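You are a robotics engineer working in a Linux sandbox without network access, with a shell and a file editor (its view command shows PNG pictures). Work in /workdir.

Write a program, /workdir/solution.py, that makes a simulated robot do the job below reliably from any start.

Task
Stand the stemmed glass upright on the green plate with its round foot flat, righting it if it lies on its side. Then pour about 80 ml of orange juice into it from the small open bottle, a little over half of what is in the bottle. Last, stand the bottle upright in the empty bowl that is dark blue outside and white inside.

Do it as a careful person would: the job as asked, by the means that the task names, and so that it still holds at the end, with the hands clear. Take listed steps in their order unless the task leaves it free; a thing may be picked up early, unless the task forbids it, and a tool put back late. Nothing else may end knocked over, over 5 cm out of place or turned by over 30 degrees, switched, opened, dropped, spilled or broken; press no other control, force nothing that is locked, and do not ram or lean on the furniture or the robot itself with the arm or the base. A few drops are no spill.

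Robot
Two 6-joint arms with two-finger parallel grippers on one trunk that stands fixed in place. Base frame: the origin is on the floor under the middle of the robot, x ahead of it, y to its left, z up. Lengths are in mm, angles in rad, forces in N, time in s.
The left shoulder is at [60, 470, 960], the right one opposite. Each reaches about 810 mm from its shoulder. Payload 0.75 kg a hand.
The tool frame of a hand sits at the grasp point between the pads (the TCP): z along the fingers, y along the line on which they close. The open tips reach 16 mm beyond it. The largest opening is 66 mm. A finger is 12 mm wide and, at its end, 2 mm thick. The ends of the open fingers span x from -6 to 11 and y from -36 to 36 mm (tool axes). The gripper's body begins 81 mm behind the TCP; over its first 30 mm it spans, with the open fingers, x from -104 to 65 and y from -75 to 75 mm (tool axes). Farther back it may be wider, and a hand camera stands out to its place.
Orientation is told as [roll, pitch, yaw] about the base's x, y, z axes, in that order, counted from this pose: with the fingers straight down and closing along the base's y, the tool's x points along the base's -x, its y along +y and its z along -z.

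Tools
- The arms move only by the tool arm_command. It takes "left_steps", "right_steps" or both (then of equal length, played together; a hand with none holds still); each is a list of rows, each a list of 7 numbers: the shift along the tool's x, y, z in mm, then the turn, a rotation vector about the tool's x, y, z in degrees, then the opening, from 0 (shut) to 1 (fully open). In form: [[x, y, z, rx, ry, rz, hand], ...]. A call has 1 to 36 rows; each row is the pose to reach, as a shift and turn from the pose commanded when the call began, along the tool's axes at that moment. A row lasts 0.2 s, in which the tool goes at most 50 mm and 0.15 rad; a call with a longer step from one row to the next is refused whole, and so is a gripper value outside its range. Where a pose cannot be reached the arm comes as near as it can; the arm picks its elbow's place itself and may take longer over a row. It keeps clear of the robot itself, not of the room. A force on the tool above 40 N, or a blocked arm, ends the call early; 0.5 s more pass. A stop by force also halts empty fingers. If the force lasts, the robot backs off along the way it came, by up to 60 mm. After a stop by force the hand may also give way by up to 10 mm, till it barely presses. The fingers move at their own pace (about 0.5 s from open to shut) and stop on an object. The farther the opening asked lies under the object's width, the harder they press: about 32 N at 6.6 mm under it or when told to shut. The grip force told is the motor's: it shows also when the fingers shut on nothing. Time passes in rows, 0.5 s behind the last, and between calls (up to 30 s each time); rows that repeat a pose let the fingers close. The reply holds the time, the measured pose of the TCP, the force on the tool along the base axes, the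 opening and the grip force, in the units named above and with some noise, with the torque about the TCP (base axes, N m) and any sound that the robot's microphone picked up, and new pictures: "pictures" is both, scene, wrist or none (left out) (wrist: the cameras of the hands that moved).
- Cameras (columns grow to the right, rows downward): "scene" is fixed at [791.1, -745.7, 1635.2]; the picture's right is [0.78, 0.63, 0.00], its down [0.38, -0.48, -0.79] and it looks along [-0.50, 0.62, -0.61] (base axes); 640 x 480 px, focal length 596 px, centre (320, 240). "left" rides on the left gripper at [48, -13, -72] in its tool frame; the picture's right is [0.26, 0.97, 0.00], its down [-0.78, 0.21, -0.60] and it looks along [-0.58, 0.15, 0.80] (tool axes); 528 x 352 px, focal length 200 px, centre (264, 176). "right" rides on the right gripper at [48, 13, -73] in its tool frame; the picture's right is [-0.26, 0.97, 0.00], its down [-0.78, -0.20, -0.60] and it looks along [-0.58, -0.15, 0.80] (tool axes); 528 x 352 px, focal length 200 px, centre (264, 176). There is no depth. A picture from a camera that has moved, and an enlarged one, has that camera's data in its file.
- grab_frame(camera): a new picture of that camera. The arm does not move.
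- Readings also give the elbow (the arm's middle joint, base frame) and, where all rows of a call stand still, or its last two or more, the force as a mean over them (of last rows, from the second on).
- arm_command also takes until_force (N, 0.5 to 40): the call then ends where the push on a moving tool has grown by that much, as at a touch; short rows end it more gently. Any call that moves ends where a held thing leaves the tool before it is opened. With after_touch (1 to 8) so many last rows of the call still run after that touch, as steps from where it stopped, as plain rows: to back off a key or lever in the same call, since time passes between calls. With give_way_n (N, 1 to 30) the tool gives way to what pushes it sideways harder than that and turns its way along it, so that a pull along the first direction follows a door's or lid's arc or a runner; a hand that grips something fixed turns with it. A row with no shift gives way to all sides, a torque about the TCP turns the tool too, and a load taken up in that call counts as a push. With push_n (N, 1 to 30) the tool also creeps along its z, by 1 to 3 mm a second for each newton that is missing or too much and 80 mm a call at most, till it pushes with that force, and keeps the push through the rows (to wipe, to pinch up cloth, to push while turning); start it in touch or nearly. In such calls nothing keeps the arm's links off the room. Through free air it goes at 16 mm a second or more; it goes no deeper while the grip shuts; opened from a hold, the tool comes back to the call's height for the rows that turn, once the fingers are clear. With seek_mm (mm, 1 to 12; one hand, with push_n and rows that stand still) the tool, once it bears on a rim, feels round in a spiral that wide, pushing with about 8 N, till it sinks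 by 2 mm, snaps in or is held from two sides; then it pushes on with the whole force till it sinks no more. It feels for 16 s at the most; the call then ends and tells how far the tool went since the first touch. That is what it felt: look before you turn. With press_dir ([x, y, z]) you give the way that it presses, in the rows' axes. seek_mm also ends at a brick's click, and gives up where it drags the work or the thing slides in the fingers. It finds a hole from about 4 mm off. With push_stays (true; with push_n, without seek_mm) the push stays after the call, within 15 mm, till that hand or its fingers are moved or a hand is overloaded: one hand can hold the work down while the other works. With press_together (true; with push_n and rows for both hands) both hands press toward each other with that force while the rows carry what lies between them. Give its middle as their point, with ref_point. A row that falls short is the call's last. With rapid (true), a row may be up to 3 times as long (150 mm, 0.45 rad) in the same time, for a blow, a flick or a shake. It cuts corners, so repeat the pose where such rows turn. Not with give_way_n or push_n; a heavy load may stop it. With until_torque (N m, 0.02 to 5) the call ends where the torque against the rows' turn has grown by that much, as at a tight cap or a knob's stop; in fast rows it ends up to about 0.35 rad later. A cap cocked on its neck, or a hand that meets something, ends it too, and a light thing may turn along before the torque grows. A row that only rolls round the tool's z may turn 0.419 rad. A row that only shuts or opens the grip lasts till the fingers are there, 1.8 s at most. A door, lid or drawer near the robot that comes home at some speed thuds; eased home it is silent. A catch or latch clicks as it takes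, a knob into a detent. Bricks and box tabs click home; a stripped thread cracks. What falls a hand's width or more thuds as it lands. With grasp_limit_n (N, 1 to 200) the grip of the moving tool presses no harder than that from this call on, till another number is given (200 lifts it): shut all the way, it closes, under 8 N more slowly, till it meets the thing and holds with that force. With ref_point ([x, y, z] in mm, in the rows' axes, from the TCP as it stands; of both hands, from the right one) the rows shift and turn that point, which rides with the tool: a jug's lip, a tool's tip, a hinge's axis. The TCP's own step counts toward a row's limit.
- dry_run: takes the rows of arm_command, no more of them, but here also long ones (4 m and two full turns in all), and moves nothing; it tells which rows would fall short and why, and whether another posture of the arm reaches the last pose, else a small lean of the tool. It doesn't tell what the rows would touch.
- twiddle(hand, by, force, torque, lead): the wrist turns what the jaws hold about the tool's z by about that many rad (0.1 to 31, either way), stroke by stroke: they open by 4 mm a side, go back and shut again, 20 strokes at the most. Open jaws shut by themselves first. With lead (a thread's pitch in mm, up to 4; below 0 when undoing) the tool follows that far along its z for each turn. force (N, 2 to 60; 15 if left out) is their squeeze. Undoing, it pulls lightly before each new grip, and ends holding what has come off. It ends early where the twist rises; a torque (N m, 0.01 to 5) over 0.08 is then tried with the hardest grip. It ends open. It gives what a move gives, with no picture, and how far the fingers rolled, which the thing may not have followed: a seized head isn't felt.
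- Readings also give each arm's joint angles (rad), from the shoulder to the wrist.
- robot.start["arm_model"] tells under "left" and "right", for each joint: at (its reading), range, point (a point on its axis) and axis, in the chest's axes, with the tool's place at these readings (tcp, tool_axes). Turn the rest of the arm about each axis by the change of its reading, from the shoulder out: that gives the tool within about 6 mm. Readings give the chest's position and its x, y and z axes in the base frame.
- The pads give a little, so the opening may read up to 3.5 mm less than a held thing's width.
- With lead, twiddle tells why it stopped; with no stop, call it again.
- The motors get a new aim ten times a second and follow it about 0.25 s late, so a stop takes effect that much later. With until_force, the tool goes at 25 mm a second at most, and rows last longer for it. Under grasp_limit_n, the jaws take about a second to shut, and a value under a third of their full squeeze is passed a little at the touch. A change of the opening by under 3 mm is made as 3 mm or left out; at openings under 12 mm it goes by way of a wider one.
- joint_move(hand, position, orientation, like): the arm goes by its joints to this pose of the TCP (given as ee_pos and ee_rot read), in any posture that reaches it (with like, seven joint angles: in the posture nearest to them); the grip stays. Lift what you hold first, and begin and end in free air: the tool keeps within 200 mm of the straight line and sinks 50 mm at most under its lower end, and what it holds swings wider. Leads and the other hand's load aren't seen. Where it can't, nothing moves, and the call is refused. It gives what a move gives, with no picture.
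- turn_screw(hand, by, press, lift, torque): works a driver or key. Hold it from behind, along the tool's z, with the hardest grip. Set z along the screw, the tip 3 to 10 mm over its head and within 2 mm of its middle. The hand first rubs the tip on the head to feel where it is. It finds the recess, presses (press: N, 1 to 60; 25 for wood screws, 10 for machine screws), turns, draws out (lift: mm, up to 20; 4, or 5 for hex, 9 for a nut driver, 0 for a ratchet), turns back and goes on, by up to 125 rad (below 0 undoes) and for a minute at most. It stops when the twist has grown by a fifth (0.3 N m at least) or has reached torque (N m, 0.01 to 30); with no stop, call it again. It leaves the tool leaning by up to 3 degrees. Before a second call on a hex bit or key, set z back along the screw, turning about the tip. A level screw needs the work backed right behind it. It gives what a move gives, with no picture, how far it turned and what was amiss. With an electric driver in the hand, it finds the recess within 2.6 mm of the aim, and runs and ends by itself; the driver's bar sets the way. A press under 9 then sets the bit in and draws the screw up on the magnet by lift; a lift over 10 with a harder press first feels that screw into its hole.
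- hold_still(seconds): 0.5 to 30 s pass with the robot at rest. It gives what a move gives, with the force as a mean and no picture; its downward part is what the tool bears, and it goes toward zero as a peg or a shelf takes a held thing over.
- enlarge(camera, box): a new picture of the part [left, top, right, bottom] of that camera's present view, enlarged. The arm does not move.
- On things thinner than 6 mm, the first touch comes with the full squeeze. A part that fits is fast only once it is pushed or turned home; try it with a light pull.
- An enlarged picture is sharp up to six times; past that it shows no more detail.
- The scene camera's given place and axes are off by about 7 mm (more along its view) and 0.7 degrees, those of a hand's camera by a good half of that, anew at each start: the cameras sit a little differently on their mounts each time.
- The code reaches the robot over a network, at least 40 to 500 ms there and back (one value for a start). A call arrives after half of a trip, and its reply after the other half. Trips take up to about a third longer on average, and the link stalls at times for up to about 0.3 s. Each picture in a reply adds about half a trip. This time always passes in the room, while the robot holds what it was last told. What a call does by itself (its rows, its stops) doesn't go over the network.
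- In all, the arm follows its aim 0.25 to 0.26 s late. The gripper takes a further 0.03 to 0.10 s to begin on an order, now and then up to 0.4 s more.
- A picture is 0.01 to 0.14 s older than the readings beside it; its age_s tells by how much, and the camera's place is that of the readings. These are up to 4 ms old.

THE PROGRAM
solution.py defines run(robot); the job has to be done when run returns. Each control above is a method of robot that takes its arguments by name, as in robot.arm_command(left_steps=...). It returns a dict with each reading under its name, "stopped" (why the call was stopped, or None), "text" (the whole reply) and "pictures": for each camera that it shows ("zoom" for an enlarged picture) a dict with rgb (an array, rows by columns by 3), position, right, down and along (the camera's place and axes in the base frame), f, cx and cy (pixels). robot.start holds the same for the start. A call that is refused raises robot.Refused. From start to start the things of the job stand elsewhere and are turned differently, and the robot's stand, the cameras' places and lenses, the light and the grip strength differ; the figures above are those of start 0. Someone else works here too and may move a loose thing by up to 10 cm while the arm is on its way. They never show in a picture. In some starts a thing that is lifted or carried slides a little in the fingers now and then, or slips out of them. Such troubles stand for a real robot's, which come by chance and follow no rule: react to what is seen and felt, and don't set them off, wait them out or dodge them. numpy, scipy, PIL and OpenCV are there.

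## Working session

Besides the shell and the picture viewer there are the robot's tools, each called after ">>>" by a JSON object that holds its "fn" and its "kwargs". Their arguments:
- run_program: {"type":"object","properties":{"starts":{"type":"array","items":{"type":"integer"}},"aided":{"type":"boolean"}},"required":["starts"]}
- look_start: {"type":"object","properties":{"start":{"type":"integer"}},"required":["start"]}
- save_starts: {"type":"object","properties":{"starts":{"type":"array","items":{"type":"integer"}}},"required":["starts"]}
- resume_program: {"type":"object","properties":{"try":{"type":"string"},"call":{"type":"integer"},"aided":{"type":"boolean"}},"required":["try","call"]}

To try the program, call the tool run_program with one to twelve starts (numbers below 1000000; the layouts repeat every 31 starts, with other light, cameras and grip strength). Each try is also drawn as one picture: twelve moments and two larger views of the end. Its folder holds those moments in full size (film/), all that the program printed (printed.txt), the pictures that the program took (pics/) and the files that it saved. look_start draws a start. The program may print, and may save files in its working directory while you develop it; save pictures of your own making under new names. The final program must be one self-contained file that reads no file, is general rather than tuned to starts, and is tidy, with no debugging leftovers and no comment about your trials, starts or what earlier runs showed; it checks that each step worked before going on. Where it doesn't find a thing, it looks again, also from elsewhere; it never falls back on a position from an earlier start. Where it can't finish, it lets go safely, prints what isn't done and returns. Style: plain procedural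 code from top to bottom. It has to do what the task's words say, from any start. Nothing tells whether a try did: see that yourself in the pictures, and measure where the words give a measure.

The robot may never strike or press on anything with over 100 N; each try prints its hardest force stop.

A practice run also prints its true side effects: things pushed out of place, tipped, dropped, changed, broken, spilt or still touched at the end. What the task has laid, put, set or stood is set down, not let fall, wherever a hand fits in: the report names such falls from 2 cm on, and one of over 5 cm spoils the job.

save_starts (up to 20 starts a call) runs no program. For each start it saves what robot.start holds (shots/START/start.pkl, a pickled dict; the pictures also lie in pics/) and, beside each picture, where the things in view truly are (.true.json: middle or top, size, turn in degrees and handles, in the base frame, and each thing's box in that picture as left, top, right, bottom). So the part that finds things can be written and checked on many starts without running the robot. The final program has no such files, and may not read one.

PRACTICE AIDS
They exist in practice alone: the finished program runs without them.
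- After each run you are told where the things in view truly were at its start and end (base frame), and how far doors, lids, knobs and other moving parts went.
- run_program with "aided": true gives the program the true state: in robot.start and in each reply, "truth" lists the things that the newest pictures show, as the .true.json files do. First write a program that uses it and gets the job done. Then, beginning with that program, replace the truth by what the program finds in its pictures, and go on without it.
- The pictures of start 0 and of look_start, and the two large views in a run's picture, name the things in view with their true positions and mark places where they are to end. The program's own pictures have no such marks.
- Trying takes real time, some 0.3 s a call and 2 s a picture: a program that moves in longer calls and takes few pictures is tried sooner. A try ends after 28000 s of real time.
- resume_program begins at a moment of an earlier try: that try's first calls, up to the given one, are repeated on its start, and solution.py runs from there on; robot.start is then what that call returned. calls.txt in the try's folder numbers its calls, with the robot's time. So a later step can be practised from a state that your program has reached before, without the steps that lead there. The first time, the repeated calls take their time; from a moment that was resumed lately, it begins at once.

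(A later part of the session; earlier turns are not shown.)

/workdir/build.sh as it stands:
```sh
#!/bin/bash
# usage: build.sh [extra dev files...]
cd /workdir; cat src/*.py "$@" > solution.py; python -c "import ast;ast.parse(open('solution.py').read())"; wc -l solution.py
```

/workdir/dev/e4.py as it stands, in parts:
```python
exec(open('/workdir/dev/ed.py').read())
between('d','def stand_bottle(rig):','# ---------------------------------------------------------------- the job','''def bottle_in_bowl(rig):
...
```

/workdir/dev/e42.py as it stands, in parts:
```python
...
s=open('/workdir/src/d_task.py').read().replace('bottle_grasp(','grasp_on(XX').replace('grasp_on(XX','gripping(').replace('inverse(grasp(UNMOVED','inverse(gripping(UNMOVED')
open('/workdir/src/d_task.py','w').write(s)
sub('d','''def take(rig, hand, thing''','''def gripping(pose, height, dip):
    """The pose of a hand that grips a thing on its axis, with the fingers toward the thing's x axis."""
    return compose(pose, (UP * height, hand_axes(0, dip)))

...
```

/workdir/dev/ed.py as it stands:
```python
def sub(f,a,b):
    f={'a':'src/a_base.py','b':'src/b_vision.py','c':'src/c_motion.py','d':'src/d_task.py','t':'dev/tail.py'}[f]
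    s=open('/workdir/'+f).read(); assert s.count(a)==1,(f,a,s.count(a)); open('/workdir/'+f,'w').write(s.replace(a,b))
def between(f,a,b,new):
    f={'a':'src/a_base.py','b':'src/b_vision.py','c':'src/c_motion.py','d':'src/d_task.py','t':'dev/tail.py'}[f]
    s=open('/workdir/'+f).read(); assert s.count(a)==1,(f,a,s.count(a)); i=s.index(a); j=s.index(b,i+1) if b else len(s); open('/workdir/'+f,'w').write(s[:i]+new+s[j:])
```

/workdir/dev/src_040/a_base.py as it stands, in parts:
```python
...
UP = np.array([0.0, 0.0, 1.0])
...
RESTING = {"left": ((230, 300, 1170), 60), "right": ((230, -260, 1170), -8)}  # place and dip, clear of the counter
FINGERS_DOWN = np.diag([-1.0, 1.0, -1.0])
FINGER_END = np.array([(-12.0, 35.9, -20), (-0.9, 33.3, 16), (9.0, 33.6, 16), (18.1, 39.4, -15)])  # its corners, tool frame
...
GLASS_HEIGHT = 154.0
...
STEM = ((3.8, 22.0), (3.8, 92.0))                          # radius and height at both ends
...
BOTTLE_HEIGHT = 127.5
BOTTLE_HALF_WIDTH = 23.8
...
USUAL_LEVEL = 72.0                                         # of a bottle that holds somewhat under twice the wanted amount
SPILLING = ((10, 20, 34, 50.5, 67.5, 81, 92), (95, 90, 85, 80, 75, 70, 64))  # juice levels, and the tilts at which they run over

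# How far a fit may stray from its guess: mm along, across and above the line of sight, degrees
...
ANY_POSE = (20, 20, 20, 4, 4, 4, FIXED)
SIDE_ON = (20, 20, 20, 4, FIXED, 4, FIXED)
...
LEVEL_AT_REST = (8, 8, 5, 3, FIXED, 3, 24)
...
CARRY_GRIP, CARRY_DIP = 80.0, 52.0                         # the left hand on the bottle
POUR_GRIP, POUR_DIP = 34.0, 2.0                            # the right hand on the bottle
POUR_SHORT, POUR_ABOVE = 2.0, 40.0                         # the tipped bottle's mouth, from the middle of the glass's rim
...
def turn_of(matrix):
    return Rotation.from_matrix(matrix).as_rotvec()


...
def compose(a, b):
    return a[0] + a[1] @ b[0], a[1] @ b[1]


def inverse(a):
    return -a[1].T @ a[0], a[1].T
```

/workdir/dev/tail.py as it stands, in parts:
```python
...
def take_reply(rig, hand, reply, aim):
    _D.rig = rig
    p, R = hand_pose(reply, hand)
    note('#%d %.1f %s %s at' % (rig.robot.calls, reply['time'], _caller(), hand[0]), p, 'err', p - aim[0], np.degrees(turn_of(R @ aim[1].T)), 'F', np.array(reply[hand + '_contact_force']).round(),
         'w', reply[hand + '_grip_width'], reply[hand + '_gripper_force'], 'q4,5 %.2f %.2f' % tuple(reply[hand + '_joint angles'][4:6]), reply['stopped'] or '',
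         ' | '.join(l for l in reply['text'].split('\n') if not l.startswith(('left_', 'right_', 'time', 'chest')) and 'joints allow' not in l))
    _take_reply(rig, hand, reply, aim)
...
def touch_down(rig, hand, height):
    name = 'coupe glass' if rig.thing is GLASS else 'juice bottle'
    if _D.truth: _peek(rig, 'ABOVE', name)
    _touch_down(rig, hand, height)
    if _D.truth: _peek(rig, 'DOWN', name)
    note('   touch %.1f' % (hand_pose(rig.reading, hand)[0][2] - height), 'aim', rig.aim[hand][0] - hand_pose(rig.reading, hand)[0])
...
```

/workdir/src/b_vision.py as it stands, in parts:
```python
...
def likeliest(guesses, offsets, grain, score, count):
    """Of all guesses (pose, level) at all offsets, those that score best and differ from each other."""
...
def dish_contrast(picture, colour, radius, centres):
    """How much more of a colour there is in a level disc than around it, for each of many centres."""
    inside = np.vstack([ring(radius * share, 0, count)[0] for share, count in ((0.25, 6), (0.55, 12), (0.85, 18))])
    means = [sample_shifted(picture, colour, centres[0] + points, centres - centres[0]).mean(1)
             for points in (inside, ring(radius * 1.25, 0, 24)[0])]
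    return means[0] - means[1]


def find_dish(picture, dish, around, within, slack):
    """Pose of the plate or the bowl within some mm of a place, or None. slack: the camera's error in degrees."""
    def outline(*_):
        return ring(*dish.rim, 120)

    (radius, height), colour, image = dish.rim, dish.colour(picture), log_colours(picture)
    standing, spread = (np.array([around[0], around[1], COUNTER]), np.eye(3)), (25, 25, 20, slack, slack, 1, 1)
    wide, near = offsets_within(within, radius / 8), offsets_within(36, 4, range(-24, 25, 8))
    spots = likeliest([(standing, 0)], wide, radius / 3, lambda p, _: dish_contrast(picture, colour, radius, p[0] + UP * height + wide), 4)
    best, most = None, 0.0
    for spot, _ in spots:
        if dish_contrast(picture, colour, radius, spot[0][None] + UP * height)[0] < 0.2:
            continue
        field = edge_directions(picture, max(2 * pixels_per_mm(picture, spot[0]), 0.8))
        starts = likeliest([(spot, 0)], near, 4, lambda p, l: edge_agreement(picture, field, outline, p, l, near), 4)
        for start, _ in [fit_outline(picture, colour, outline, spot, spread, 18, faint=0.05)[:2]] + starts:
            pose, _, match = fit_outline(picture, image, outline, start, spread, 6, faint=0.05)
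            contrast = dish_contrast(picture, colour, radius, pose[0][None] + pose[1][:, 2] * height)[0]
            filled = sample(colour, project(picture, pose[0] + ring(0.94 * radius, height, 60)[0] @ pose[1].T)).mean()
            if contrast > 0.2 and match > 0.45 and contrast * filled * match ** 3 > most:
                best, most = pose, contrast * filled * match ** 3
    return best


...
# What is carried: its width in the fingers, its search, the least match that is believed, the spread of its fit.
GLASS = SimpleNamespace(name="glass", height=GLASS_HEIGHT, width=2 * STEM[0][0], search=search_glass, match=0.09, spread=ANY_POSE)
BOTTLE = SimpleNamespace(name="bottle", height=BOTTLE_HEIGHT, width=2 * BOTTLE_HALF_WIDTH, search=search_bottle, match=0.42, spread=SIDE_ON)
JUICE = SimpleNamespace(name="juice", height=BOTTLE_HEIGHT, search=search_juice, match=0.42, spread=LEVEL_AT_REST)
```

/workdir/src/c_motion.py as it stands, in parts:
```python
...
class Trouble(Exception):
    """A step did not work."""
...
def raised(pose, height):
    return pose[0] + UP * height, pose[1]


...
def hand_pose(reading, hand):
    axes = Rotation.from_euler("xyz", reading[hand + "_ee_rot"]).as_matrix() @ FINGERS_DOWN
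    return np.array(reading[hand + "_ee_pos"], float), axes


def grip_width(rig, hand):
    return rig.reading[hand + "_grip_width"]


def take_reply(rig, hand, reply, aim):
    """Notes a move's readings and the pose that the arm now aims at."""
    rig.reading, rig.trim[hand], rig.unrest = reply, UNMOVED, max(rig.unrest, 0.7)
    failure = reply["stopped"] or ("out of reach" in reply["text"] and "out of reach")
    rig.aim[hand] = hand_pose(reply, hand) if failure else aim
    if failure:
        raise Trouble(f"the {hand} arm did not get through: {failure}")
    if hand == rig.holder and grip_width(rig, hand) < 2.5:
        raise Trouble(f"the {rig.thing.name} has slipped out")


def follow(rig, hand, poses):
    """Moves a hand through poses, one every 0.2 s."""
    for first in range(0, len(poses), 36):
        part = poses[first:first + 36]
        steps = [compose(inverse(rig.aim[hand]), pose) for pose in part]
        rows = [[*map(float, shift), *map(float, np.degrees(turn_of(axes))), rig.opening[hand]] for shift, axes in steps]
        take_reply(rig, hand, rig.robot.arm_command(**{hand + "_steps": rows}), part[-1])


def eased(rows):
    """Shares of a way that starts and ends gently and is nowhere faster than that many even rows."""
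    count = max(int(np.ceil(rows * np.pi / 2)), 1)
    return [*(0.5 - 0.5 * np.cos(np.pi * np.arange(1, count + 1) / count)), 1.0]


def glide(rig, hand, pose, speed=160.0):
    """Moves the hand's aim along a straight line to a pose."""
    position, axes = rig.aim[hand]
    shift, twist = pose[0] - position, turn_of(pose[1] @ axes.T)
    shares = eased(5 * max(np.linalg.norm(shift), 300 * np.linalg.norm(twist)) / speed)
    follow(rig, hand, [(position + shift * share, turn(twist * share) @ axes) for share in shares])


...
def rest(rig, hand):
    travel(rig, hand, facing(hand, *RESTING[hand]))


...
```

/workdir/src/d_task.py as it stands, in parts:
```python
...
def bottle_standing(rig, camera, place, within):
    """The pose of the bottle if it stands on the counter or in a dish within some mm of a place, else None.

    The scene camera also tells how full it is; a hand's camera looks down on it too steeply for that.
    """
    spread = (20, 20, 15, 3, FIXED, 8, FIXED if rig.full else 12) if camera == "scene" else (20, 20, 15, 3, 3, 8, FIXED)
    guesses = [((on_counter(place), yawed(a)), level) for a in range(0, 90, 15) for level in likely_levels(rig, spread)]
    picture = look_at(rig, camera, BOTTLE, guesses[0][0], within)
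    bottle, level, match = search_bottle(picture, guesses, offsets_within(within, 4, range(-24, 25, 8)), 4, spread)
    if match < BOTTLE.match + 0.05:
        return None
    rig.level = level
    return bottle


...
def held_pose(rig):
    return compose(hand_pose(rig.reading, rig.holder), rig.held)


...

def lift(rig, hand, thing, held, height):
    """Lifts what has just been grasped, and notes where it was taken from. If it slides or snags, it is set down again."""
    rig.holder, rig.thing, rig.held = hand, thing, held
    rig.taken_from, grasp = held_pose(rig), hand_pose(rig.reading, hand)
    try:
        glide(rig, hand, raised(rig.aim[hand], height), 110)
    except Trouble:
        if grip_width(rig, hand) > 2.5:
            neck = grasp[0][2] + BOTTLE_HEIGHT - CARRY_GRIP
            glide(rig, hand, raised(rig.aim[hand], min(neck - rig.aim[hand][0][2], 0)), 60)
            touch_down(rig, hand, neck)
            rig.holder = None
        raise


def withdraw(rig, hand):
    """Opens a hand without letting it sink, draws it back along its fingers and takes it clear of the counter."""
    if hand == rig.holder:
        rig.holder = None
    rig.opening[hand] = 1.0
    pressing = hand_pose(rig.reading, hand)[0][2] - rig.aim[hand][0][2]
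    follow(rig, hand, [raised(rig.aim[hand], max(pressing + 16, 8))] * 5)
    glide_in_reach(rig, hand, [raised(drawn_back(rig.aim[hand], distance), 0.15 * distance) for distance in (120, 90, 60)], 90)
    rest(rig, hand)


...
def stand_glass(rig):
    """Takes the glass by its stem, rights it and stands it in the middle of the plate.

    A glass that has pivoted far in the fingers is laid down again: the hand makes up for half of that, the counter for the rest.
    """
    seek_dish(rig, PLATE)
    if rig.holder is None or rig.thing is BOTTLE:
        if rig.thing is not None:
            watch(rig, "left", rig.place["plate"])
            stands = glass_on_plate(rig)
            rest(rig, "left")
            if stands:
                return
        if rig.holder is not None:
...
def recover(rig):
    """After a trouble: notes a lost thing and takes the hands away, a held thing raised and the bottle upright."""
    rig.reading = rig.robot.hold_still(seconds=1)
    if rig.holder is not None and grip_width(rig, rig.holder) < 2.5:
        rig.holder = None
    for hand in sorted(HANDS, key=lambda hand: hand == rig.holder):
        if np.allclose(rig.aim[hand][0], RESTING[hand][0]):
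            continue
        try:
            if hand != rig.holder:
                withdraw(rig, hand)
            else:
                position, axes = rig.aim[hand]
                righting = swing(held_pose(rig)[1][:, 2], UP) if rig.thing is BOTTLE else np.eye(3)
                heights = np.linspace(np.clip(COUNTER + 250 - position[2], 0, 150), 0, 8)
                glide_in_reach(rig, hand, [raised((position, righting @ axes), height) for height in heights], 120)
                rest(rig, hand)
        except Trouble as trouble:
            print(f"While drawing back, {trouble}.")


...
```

```bash
cd /workdir && python - <<'E'
exec(open('/workdir/dev/ed.py').read())
between('d','def lift(rig, hand','def withdraw','''def lift(rig, hand, thing, held, height):
    """Lifts what has just been grasped, and notes where it was taken from.

    If it snags, or slides and still hangs in the fingers, it is set down again at once.
    """
    rig.holder, rig.thing, rig.held = hand, thing, held
    rig.taken_from, hanging = held_pose(rig), hand_pose(rig.reading, hand)[0][2] + LONGEST_SLIDE
    try:
        glide(rig, hand, raised(rig.aim[hand], height), 110)
    except Trouble:
        if grip_width(rig, hand) > EMPTY_GRIP:
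            glide(rig, hand, raised(rig.aim[hand], min(hanging - rig.aim[hand][0][2], 0)), 60)
            touch_down(rig, hand, hanging)
            rig.holder = None
        raise


''')
sub('c','grip_width(rig, hand) < 2.5','grip_width(rig, hand) < EMPTY_GRIP')
sub('d','grip_width(rig, rig.holder) < 2.5','grip_width(rig, rig.holder) < EMPTY_GRIP')
sub('a','''FINGERS_DOWN = np.diag''','''EMPTY_GRIP = 2.5                                           # shut fingers that read less hold nothing
FINGERS_DOWN = np.diag''')
sub('a','''POUR_GRIP, POUR_DIP =''','''LONGEST_SLIDE = BOTTLE_HEIGHT - CARRY_GRIP                 # till it hangs by its lip
POUR_GRIP, POUR_DIP =''')
between('c','def follow(rig, hand, poses):','def eased','''def follow(rig, hand, poses):
    """Moves a hand through poses, one every 0.2 s."""
    for first in range(0, len(poses), 36):
        part = poses[first:first + 36]
        steps = [compose(inverse(rig.aim[hand]), pose) for pose in part]
        rows = [[*map(float, shift), *map(float, np.degrees(turn_of(axes))), rig.opening[hand]] for shift, axes in steps]
        try:
            reply = rig.robot.arm_command(**{hand + "_steps": rows})
        except rig.robot.Refused as refusal:
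            raise Trouble(f"a move of the {hand} arm was refused: {refusal}")
        take_reply(rig, hand, reply, part[-1])


''')
sub('a','''SPILLING = ((10, 20, 34, 50.5, 67.5, 81, 92), (95, 90, 85, 80, 75, 70, 64))  # juice levels, and the tilts at which they run over
''','''SPILLING = ((10, 20, 34, 50.5, 67.5, 81, 92),              # juice levels
            (95, 90, 85, 80, 75, 70, 64))                  # and the tilts at which they run over
''')
sub('b','''    spots = likeliest([(standing, 0)], wide, radius / 3, lambda p, _: dish_contrast(picture, colour, radius, p[0] + UP * height + wide), 4)
''','''    spots = likeliest([(standing, 0)], wide, radius / 3,
                      lambda p, _: dish_contrast(picture, colour, radius, p[0] + UP * height + wide), 4)
''')
between('b','GLASS = SimpleNamespace',None,'''GLASS = SimpleNamespace(name="glass", height=GLASS_HEIGHT, width=2 * STEM[0][0],
                        search=search_glass, match=0.09, spread=ANY_POSE)
BOTTLE = SimpleNamespace(name="bottle", height=BOTTLE_HEIGHT, width=2 * BOTTLE_HALF_WIDTH,
                         search=search_bottle, match=0.4, spread=SIDE_ON)
JUICE = SimpleNamespace(name="juice", height=BOTTLE_HEIGHT, search=search_juice, match=0.4, spread=LEVEL_AT_REST)
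''')
sub('d','if match < BOTTLE.match + 0.05:','if match < BOTTLE.match + 0.07:')
sub('d','''    A glass that has pivoted far in the fingers is laid down again: the hand makes up for half of that, the counter for the rest.
''','''    A glass that has pivoted far in the fingers is laid down again: the hand makes up for half of
    that, the counter for the rest.
''')
E
./build.sh dev/tail.py
```

```text
1491 solution.py
```

>>> {"fn": "run_program", "kwargs": {"starts": [73651], "aided": false}}

```text
start 73651: the program ran to its end; ended at 453 s after 223 calls; force stops 0; side effects: none; picture: runs/045_start73651/film.png
truly, at the start (base frame, mm): coupe glass middle [473.0, -342.0, 956.0], turned -133.0 degrees; side plate middle [467.0, -166.0, 910.0], turned -24.0 degrees; juice bottle middle [476.0, 267.0, 964.0], turned 129.0 degrees; cereal bowl middle [496.0, 122.0, 934.0], turned -176.0 degrees; lid middle [480.0, -480.0, 1007.0], turned -90.0 degrees; tea tin middle [480.0, -480.0, 956.0], turned -90.0 degrees; bottle cap middle [570.0, 290.0, 908.0], turned -90.0 degrees
truly, at the end (base frame, mm): coupe glass middle [469.0, -166.0, 983.0], turned -155.0 degrees; side plate middle [467.0, -166.0, 910.0], turned -24.0 degrees; juice bottle middle [494.0, 120.0, 972.0], turned 141.0 degrees; cereal bowl middle [496.0, 122.0, 934.0], turned -176.0 degrees; lid middle [480.0, -480.0, 1007.0], turned -90.0 degrees; tea tin middle [480.0, -480.0, 956.0], turned -90.0 degrees; bottle cap middle [570.0, 290.0, 908.0], turned -90.0 degrees
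truly, parts that move: spray rocker turns from 12 (shut) to 0 (open) degrees: 0 at the start, 0 to 0 on the way, 0 at the end; spray head slides from 0 (shut) to 150 (open) mm: -0 at the start, -0 to -0 on the way, -0 at the end; toaster browning dial turns from 0 (shut) to 250 (open) degrees: 100 at the start, 100 to 100 on the way, 100 at the end; top drawer slides from 0 (shut) to 475 (open) mm: 0 at the start, 0 to 0 on the way, 0 at the end
Done: the glass stands on the plate with about 79 ml in it, the bottle in the bowl.
```

```bash
cd /workdir && ls && cat build.sh && wc -l src/* && cat src/a_base.py src/c_motion.py
```

```text
build.sh
dev
pics
runs
shots
solution.py
src
start0
#!/bin/bash
# usage: build.sh [extra dev files...]
cd /workdir; cat src/*.py "$@" > solution.py; python -c "import ast;ast.parse(open('solution.py').read())"; wc -l solution.py
  127 src/a_base.py
  392 src/b_vision.py
  212 src/c_motion.py
  618 src/d_task.py
 1349 total
"""Stand a stemmed glass on a plate, pour 80 ml of juice into it, and stand the bottle in a bowl.

Lengths are in mm. A pose is a pair (position, 3 x 3 matrix of axes) in the base frame. The arms'
readings are some degrees off, so every fine move goes by what a camera sees relative to a hand,
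or by what it sees of two things at once.
"""
from types import SimpleNamespace

import cv2
import numpy as np
from scipy.linalg import block_diag
from scipy.spatial.transform import Rotation

COUNTER = 900.0
WANTED_ML = 80.0
UP = np.array([0.0, 0.0, 1.0])
UNMOVED = (np.zeros(3), np.eye(3))
WORKSPACE = (np.array([450.0, 0.0, COUNTER]), 520.0)       # middle and radius of what the hands reach of the counter
TRIES = 10                                                 # how many troubles are worked round before giving up

# The robot.
HANDS = ("left", "right")
OTHER = {"left": "right", "right": "left"}
SHOULDERS = {"left": np.array([60.0, 470.0, 960.0]), "right": np.array([60.0, -470.0, 960.0])}
UPPER_ARM = (59.55, 300.0)                                 # the elbow's place: ahead of and above the shoulder
FOREARM = 300.0
HAND_LENGTH = 199.7
LONGEST_SPAN = 582.0                                       # shoulder to wrist; a straighter arm feels forces that aren't there
RESTING = {"left": ((230, 300, 1170), 60), "right": ((230, -260, 1170), -8)}  # place and dip, clear of the counter
EMPTY_GRIP = 2.5                                           # shut fingers that read less hold nothing
FINGERS_DOWN = np.diag([-1.0, 1.0, -1.0])
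FINGER_END = np.array([(-12.0, 35.9, -20), (-0.9, 33.3, 16), (9.0, 33.6, 16), (18.1, 39.4, -15)])  # its corners, tool frame

# The things, each in its own frame: origin in the middle of its base, z along its axis.
GLASS_HEIGHT = 154.0
GLASS_RINGS = ((39.7, 0.8), (49.5, 110.0), (52.5, 153.3))  # radius and height of foot, bowl's base, rim
STEM = ((3.8, 22.0), (3.8, 92.0))                          # radius and height at both ends
GLASS_WALL = ((50.7, 116.0), (52.7, 149.0))
BOTTLE_HEIGHT = 127.5
BOTTLE_HALF_WIDTH = 23.8
BOTTLE_CHAMFER = 4.5
BOTTLE_SHOULDER = 94.0
BOTTLE_NECK = (18.2, 112.0)
BOTTLE_MOUTH = (16.0, 127.5)
JUICE_HALF_WIDTH = 23.4
JUICE_POWER = 3.2                                          # the cavity's section is a superellipse
JUICE_BEVEL = (2.2, 2.3, 5.7)                              # inset and height of its floor, height of its wall's foot
ML_PER_MM = 1.92
USUAL_LEVEL = 72.0                                         # of a bottle that holds somewhat under twice the wanted amount
SPILLING = ((10, 20, 34, 50.5, 67.5, 81, 92),              # juice levels
            (95, 90, 85, 80, 75, 70, 64))                  # and the tilts at which they run over

# How far a fit may stray from its guess: mm along, across and above the line of sight, degrees
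# about these three ways, mm of juice level. What a view can't tell is fixed.
FIXED = 1e-3
ANY_POSE = (20, 20, 20, 4, 4, 4, FIXED)
SIDE_ON = (20, 20, 20, 4, FIXED, 4, FIXED)
SIDE_ON_AND_LEVEL = (20, 20, 20, 4, FIXED, 4, 12)
LEVEL_AT_REST = (8, 8, 5, 3, FIXED, 3, 24)
BETWEEN_PADS = (8, 1, 8, 1, 6, 1, 2)

# The grasps: height on the thing, and how far the fingers dip while it is upright.
GLASS_GRIP, GLASS_DIP = 65.0, 15.0
LEAST_DIP = 11.0                                           # with less, the hand would meet the plate's rim
MOST_LEAN = 15.0                                           # from which the glass is still rocked onto its foot
CARRY_GRIP, CARRY_DIP = 80.0, 52.0                         # the left hand on the bottle
LONGEST_SLIDE = BOTTLE_HEIGHT - CARRY_GRIP                 # till it hangs by its lip
POUR_GRIP, POUR_DIP = 34.0, 2.0                            # the right hand on the bottle
POUR_SHORT, POUR_ABOVE = 2.0, 40.0                         # the tipped bottle's mouth, from the middle of the glass's rim
POUR_AHEAD = 10.0                                          # any farther past the glass's middle, the hand would meet its rim
POUR_BACK = 80.0                                           # how far the bottle is drawn back between helpings
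HANDOVER = np.array([200.0, 60.0, 1050.0])                 # the bottle's base when it changes hands
HANDOVER_AZIMUTHS = {"left": -104.8, "right": 75.2}        # the right hand points away from its shoulder there


# ---------------------------------------------------------------- geometry

def unit(v):
    return np.asarray(v, float) / np.linalg.norm(v, axis=-1, keepdims=True)


def turn(vector):
    return Rotation.from_rotvec(vector).as_matrix()


def turn_of(matrix):
    return Rotation.from_matrix(matrix).as_rotvec()


def angle(a, b):
    """Angle between two directions, in degrees."""
    return np.degrees(np.arccos(np.clip(unit(a) @ unit(b), -1, 1)))


def swing(a, b):
    """The smallest turn that takes direction a to direction b."""
    axis = np.cross(unit(a), unit(b))
    return turn(axis / max(np.linalg.norm(axis), 1e-9) * np.radians(angle(a, b)))


def heading(azimuth):
    return np.array([np.cos(np.radians(azimuth)), np.sin(np.radians(azimuth)), 0.0])


def azimuth_of(v):
    return np.degrees(np.arctan2(v[1], v[0]))


def dip_of(v):
    return angle(v, UP) - 90


def level_distance(a, b):
    return np.hypot(a[0] - b[0], a[1] - b[1])


def yawed(azimuth):
    return turn(UP * np.radians(azimuth))


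def compose(a, b):
    return a[0] + a[1] @ b[0], a[1] @ b[1]


def inverse(a):
    return -a[1].T @ a[0], a[1].T


# ---------------------------------------------------------------- the arms

class Trouble(Exception):
    """A step did not work."""


def hand_axes(azimuth, dip):
    """Axes of a hand whose fingers point to an azimuth and dip below the level."""
    return Rotation.from_euler("ZY", [azimuth, dip - 90], degrees=True).as_matrix() @ FINGERS_DOWN


def bearing(hand, position):
    return azimuth_of(position - SHOULDERS[hand])


def facing(hand, position, dip):
    """The pose at a position in which the fingers point away from the shoulder."""
    return np.array(position, float), hand_axes(bearing(hand, position), dip)


def in_arm_plane(hand, pose):
    """The pose turned so that the fingers point away from the shoulder; the wrist can't lock there."""
    return pose[0], yawed(bearing(hand, pose[0]) - azimuth_of(pose[1][:, 2])) @ pose[1]


def drawn_back(pose, distance):
    return pose[0] - pose[1][:, 2] * distance, pose[1]


def raised(pose, height):
    return pose[0] + UP * height, pose[1]


def posture(hand, pose):
    """The seven joint angles for a pose, with the forearm rolled least, or None if out of reach."""
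    wrist = drawn_back(pose, HAND_LENGTH)[0] - SHOULDERS[hand]
    span, upper, crook = np.linalg.norm(wrist), np.hypot(*UPPER_ARM), np.arctan2(*UPPER_ARM)
    if not 110 < span < LONGEST_SPAN:
        return None
    waist = np.arctan2(wrist[1], wrist[0])
    shoulder = np.arccos(wrist[2] / span) - np.arccos((upper ** 2 + span ** 2 - FOREARM ** 2) / (2 * upper * span)) - crook
    elbow = np.pi - np.arccos((upper ** 2 + FOREARM ** 2 - span ** 2) / (2 * upper * FOREARM)) + crook
    forearm = turn(UP * waist) @ turn([0, shoulder + elbow - np.pi / 2, 0])
    rest = forearm.T @ pose[1] @ FINGERS_DOWN @ turn([0, np.pi / 2, 0])
    side = -1.0 if rest[2, 0] > 0 else 1.0
    roll, bend = np.arctan2(side * rest[1, 0], -side * rest[2, 0]), side * np.arccos(np.clip(rest[0, 0], -1, 1))
    rest = (turn([roll, 0, 0]) @ turn([0, bend, 0])).T @ rest
    if not (-1.75 < shoulder < 1.17 and elbow < 3.0 and -1.75 < bend < 2.12):
        return None
    mirror = -1.0 if hand == "left" else 1.0
    return np.array([mirror * waist, shoulder, 0, elbow, mirror * roll, bend, mirror * np.arctan2(rest[2, 1], rest[1, 1])])


def in_reach(hand, poses):
    return all(posture(hand, pose) is not None for pose in poses)


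def first_in_reach(hand, ways):
    """The first of several ways, each a list of poses, that the arm can take whole."""
    for way in ways:
        if in_reach(hand, way):
            return way
    raise Trouble(f"a place lies beyond the {hand} arm's reach")


def hand_pose(reading, hand):
    axes = Rotation.from_euler("xyz", reading[hand + "_ee_rot"]).as_matrix() @ FINGERS_DOWN
    return np.array(reading[hand + "_ee_pos"], float), axes


def grip_width(rig, hand):
    return rig.reading[hand + "_grip_width"]


def take_reply(rig, hand, reply, aim):
    """Notes a move's readings and the pose that the arm now aims at."""
    rig.reading, rig.trim[hand], rig.unrest = reply, UNMOVED, max(rig.unrest, 0.7)
    failure = reply["stopped"] or ("out of reach" in reply["text"] and "out of reach")
    rig.aim[hand] = hand_pose(reply, hand) if failure else aim
    if failure:
        raise Trouble(f"the {hand} arm did not get through: {failure}")
    if hand == rig.holder and grip_width(rig, hand) < EMPTY_GRIP:
        raise Trouble(f"the {rig.thing.name} has slipped out")


def follow(rig, hand, poses):
    """Moves a hand through poses, one every 0.2 s."""
    for first in range(0, len(poses), 36):
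        part = poses[first:first + 36]
        steps = [compose(inverse(rig.aim[hand]), pose) for pose in part]
        rows = [[*map(float, shift), *map(float, np.degrees(turn_of(axes))), rig.opening[hand]] for shift, axes in steps]
        try:
            reply = rig.robot.arm_command(**{hand + "_steps": rows})
        except rig.robot.Refused as refusal:
            raise Trouble(f"a move of the {hand} arm was refused: {refusal}")
        take_reply(rig, hand, reply, part[-1])


def eased(rows):
    """Shares of a way that starts and ends gently and is nowhere faster than that many even rows."""
    count = max(int(np.ceil(rows * np.pi / 2)), 1)
    return [*(0.5 - 0.5 * np.cos(np.pi * np.arange(1, count + 1) / count)), 1.0]


def glide(rig, hand, pose, speed=160.0):
    """Moves the hand's aim along a straight line to a pose."""
    position, axes = rig.aim[hand]
    shift, twist = pose[0] - position, turn_of(pose[1] @ axes.T)
    shares = eased(5 * max(np.linalg.norm(shift), 300 * np.linalg.norm(twist)) / speed)
    follow(rig, hand, [(position + shift * share, turn(twist * share) @ axes) for share in shares])


def glide_in_reach(rig, hand, poses, speed):
    """Glides to the first of some poses that is in reach, if there is one."""
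    for pose in poses:
        if in_reach(hand, [pose]):
            return glide(rig, hand, pose, speed)


def aim_for(rig, hand, pose):
    """The aim that brings the hand's reading to a pose, if it goes on trailing its aim as now.

    It leads by no more than sag and friction explain, so that the hand can't press hard on what it meets.
    """
    position, axes = hand_pose(rig.reading, hand)
    lead = np.clip(rig.aim[hand][0] - position, [-8, -8, 0], [8, 8, 36])
    twist = turn_of(axes.T @ rig.aim[hand][1])
    return pose[0] + lead, pose[1] @ turn(twist * min(1, 0.07 / (np.linalg.norm(twist) + 1e-9)))


def settle(rig, hand, pose, speed=80.0, plane=False, rounds=5):
    """Brings the hand's reading to a pose against the joints' friction, most exactly sideways."""
    for _ in range(rounds):
        shift, axes = compose(inverse(hand_pose(rig.reading, hand)), pose)
        if abs(shift[1]) < 1.5 and np.linalg.norm(shift) < 3.5 and np.linalg.norm(turn_of(axes)) < 0.025:
            return
        aim = aim_for(rig, hand, pose)
        glide(rig, hand, in_arm_plane(hand, aim) if plane else aim, speed)


def run_up(rig, hand, aim, shift):
    """Comes to an aim from a given side. Where the hand truly ends depends on that, as the joints have play."""
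    glide(rig, hand, (aim[0] + shift, aim[1]), 130)
    glide(rig, hand, aim, 130)


def move_joints(rig, hand, pose):
    """Takes a hand to a pose by its joints. Gives whether the robot found a way."""
    joints = posture(hand, first_in_reach(hand, [[pose]])[0])
    angles = Rotation.from_matrix(pose[1] @ FINGERS_DOWN).as_euler("xyz")
    try:
        reply = rig.robot.joint_move(hand=hand, position=pose[0].tolist(), orientation=angles.tolist(), like=joints.tolist())
    except rig.robot.Refused:
        return False
    rig.unrest = 2.5
    take_reply(rig, hand, reply, pose)
    return True


def travel(rig, hand, pose):
    """Takes a hand through free air to a pose: at once or else by way of poses in the arm's plane."""
    if not move_joints(rig, hand, pose):
        for stop in [facing(hand, position, min(dip_of(axes[:, 2]), 75)) for position, axes in (rig.aim[hand], pose)] + [pose]:
            if not move_joints(rig, hand, stop):
                glide(rig, hand, stop)


def touch_down(rig, hand, height):
    """Lowers a hand in small steps till what it holds bears on something, at about a height of the hand.

    The touch shows in that the hand stays behind its aim. Friction does the same until it has begun to sink.
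    """
    stalled, sinking = 0.0, False
    for _ in range(24):
        before = hand_pose(rig.reading, hand)[0][2]
        glide(rig, hand, raised(rig.aim[hand], -3))
        after = hand_pose(rig.reading, hand)[0][2]
        stalled, sinking = (0.0, True) if before - after > 2 else (stalled + 3 - (before - after), sinking)
        if after - rig.aim[hand][0][2] > 9 or sinking and stalled >= (4.5 if before < height + 6 else 11):
            return
    raise Trouble("nothing was felt under the thing in the hand")


def rest(rig, hand):
    travel(rig, hand, facing(hand, *RESTING[hand]))


def set_grip(rig, hand, opening):
    rig.opening[hand] = opening
    follow(rig, hand, [rig.aim[hand]] * 4)


def come_to_rest(rig):
    """Waits while the soft arms creep after a move, which their readings don't show."""
    if rig.unrest:
        rig.reading, rig.unrest = rig.robot.hold_still(seconds=rig.unrest), 0.0


def look(rig, camera, middle, radius):
    """A new picture, enlarged to what lies within a radius of a point. The arms first come to rest."""
    view = rig.robot.start["pictures"][camera]
    if camera != "scene":
        come_to_rest(rig)
        view = seen_from(view, compose(rig.trim[camera], compose(hand_pose(rig.reading, camera), rig.mount[camera])))
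    circle = ring(radius, 0, 16)[0]
    corners = project(view, middle + np.vstack([np.roll(circle, k, axis=1) for k in range(3)]))
    size = np.array(view["rgb"].shape[1::-1])
    low = np.clip(corners.min(0), 0, size - 60)
    high = np.clip(corners.max(0), low + 60, size)
    picture = rig.robot.enlarge(camera=camera, box=[*map(int, low), *map(int, high)])["pictures"]["zoom"]
    return seen_from(picture, camera_of(view))
```

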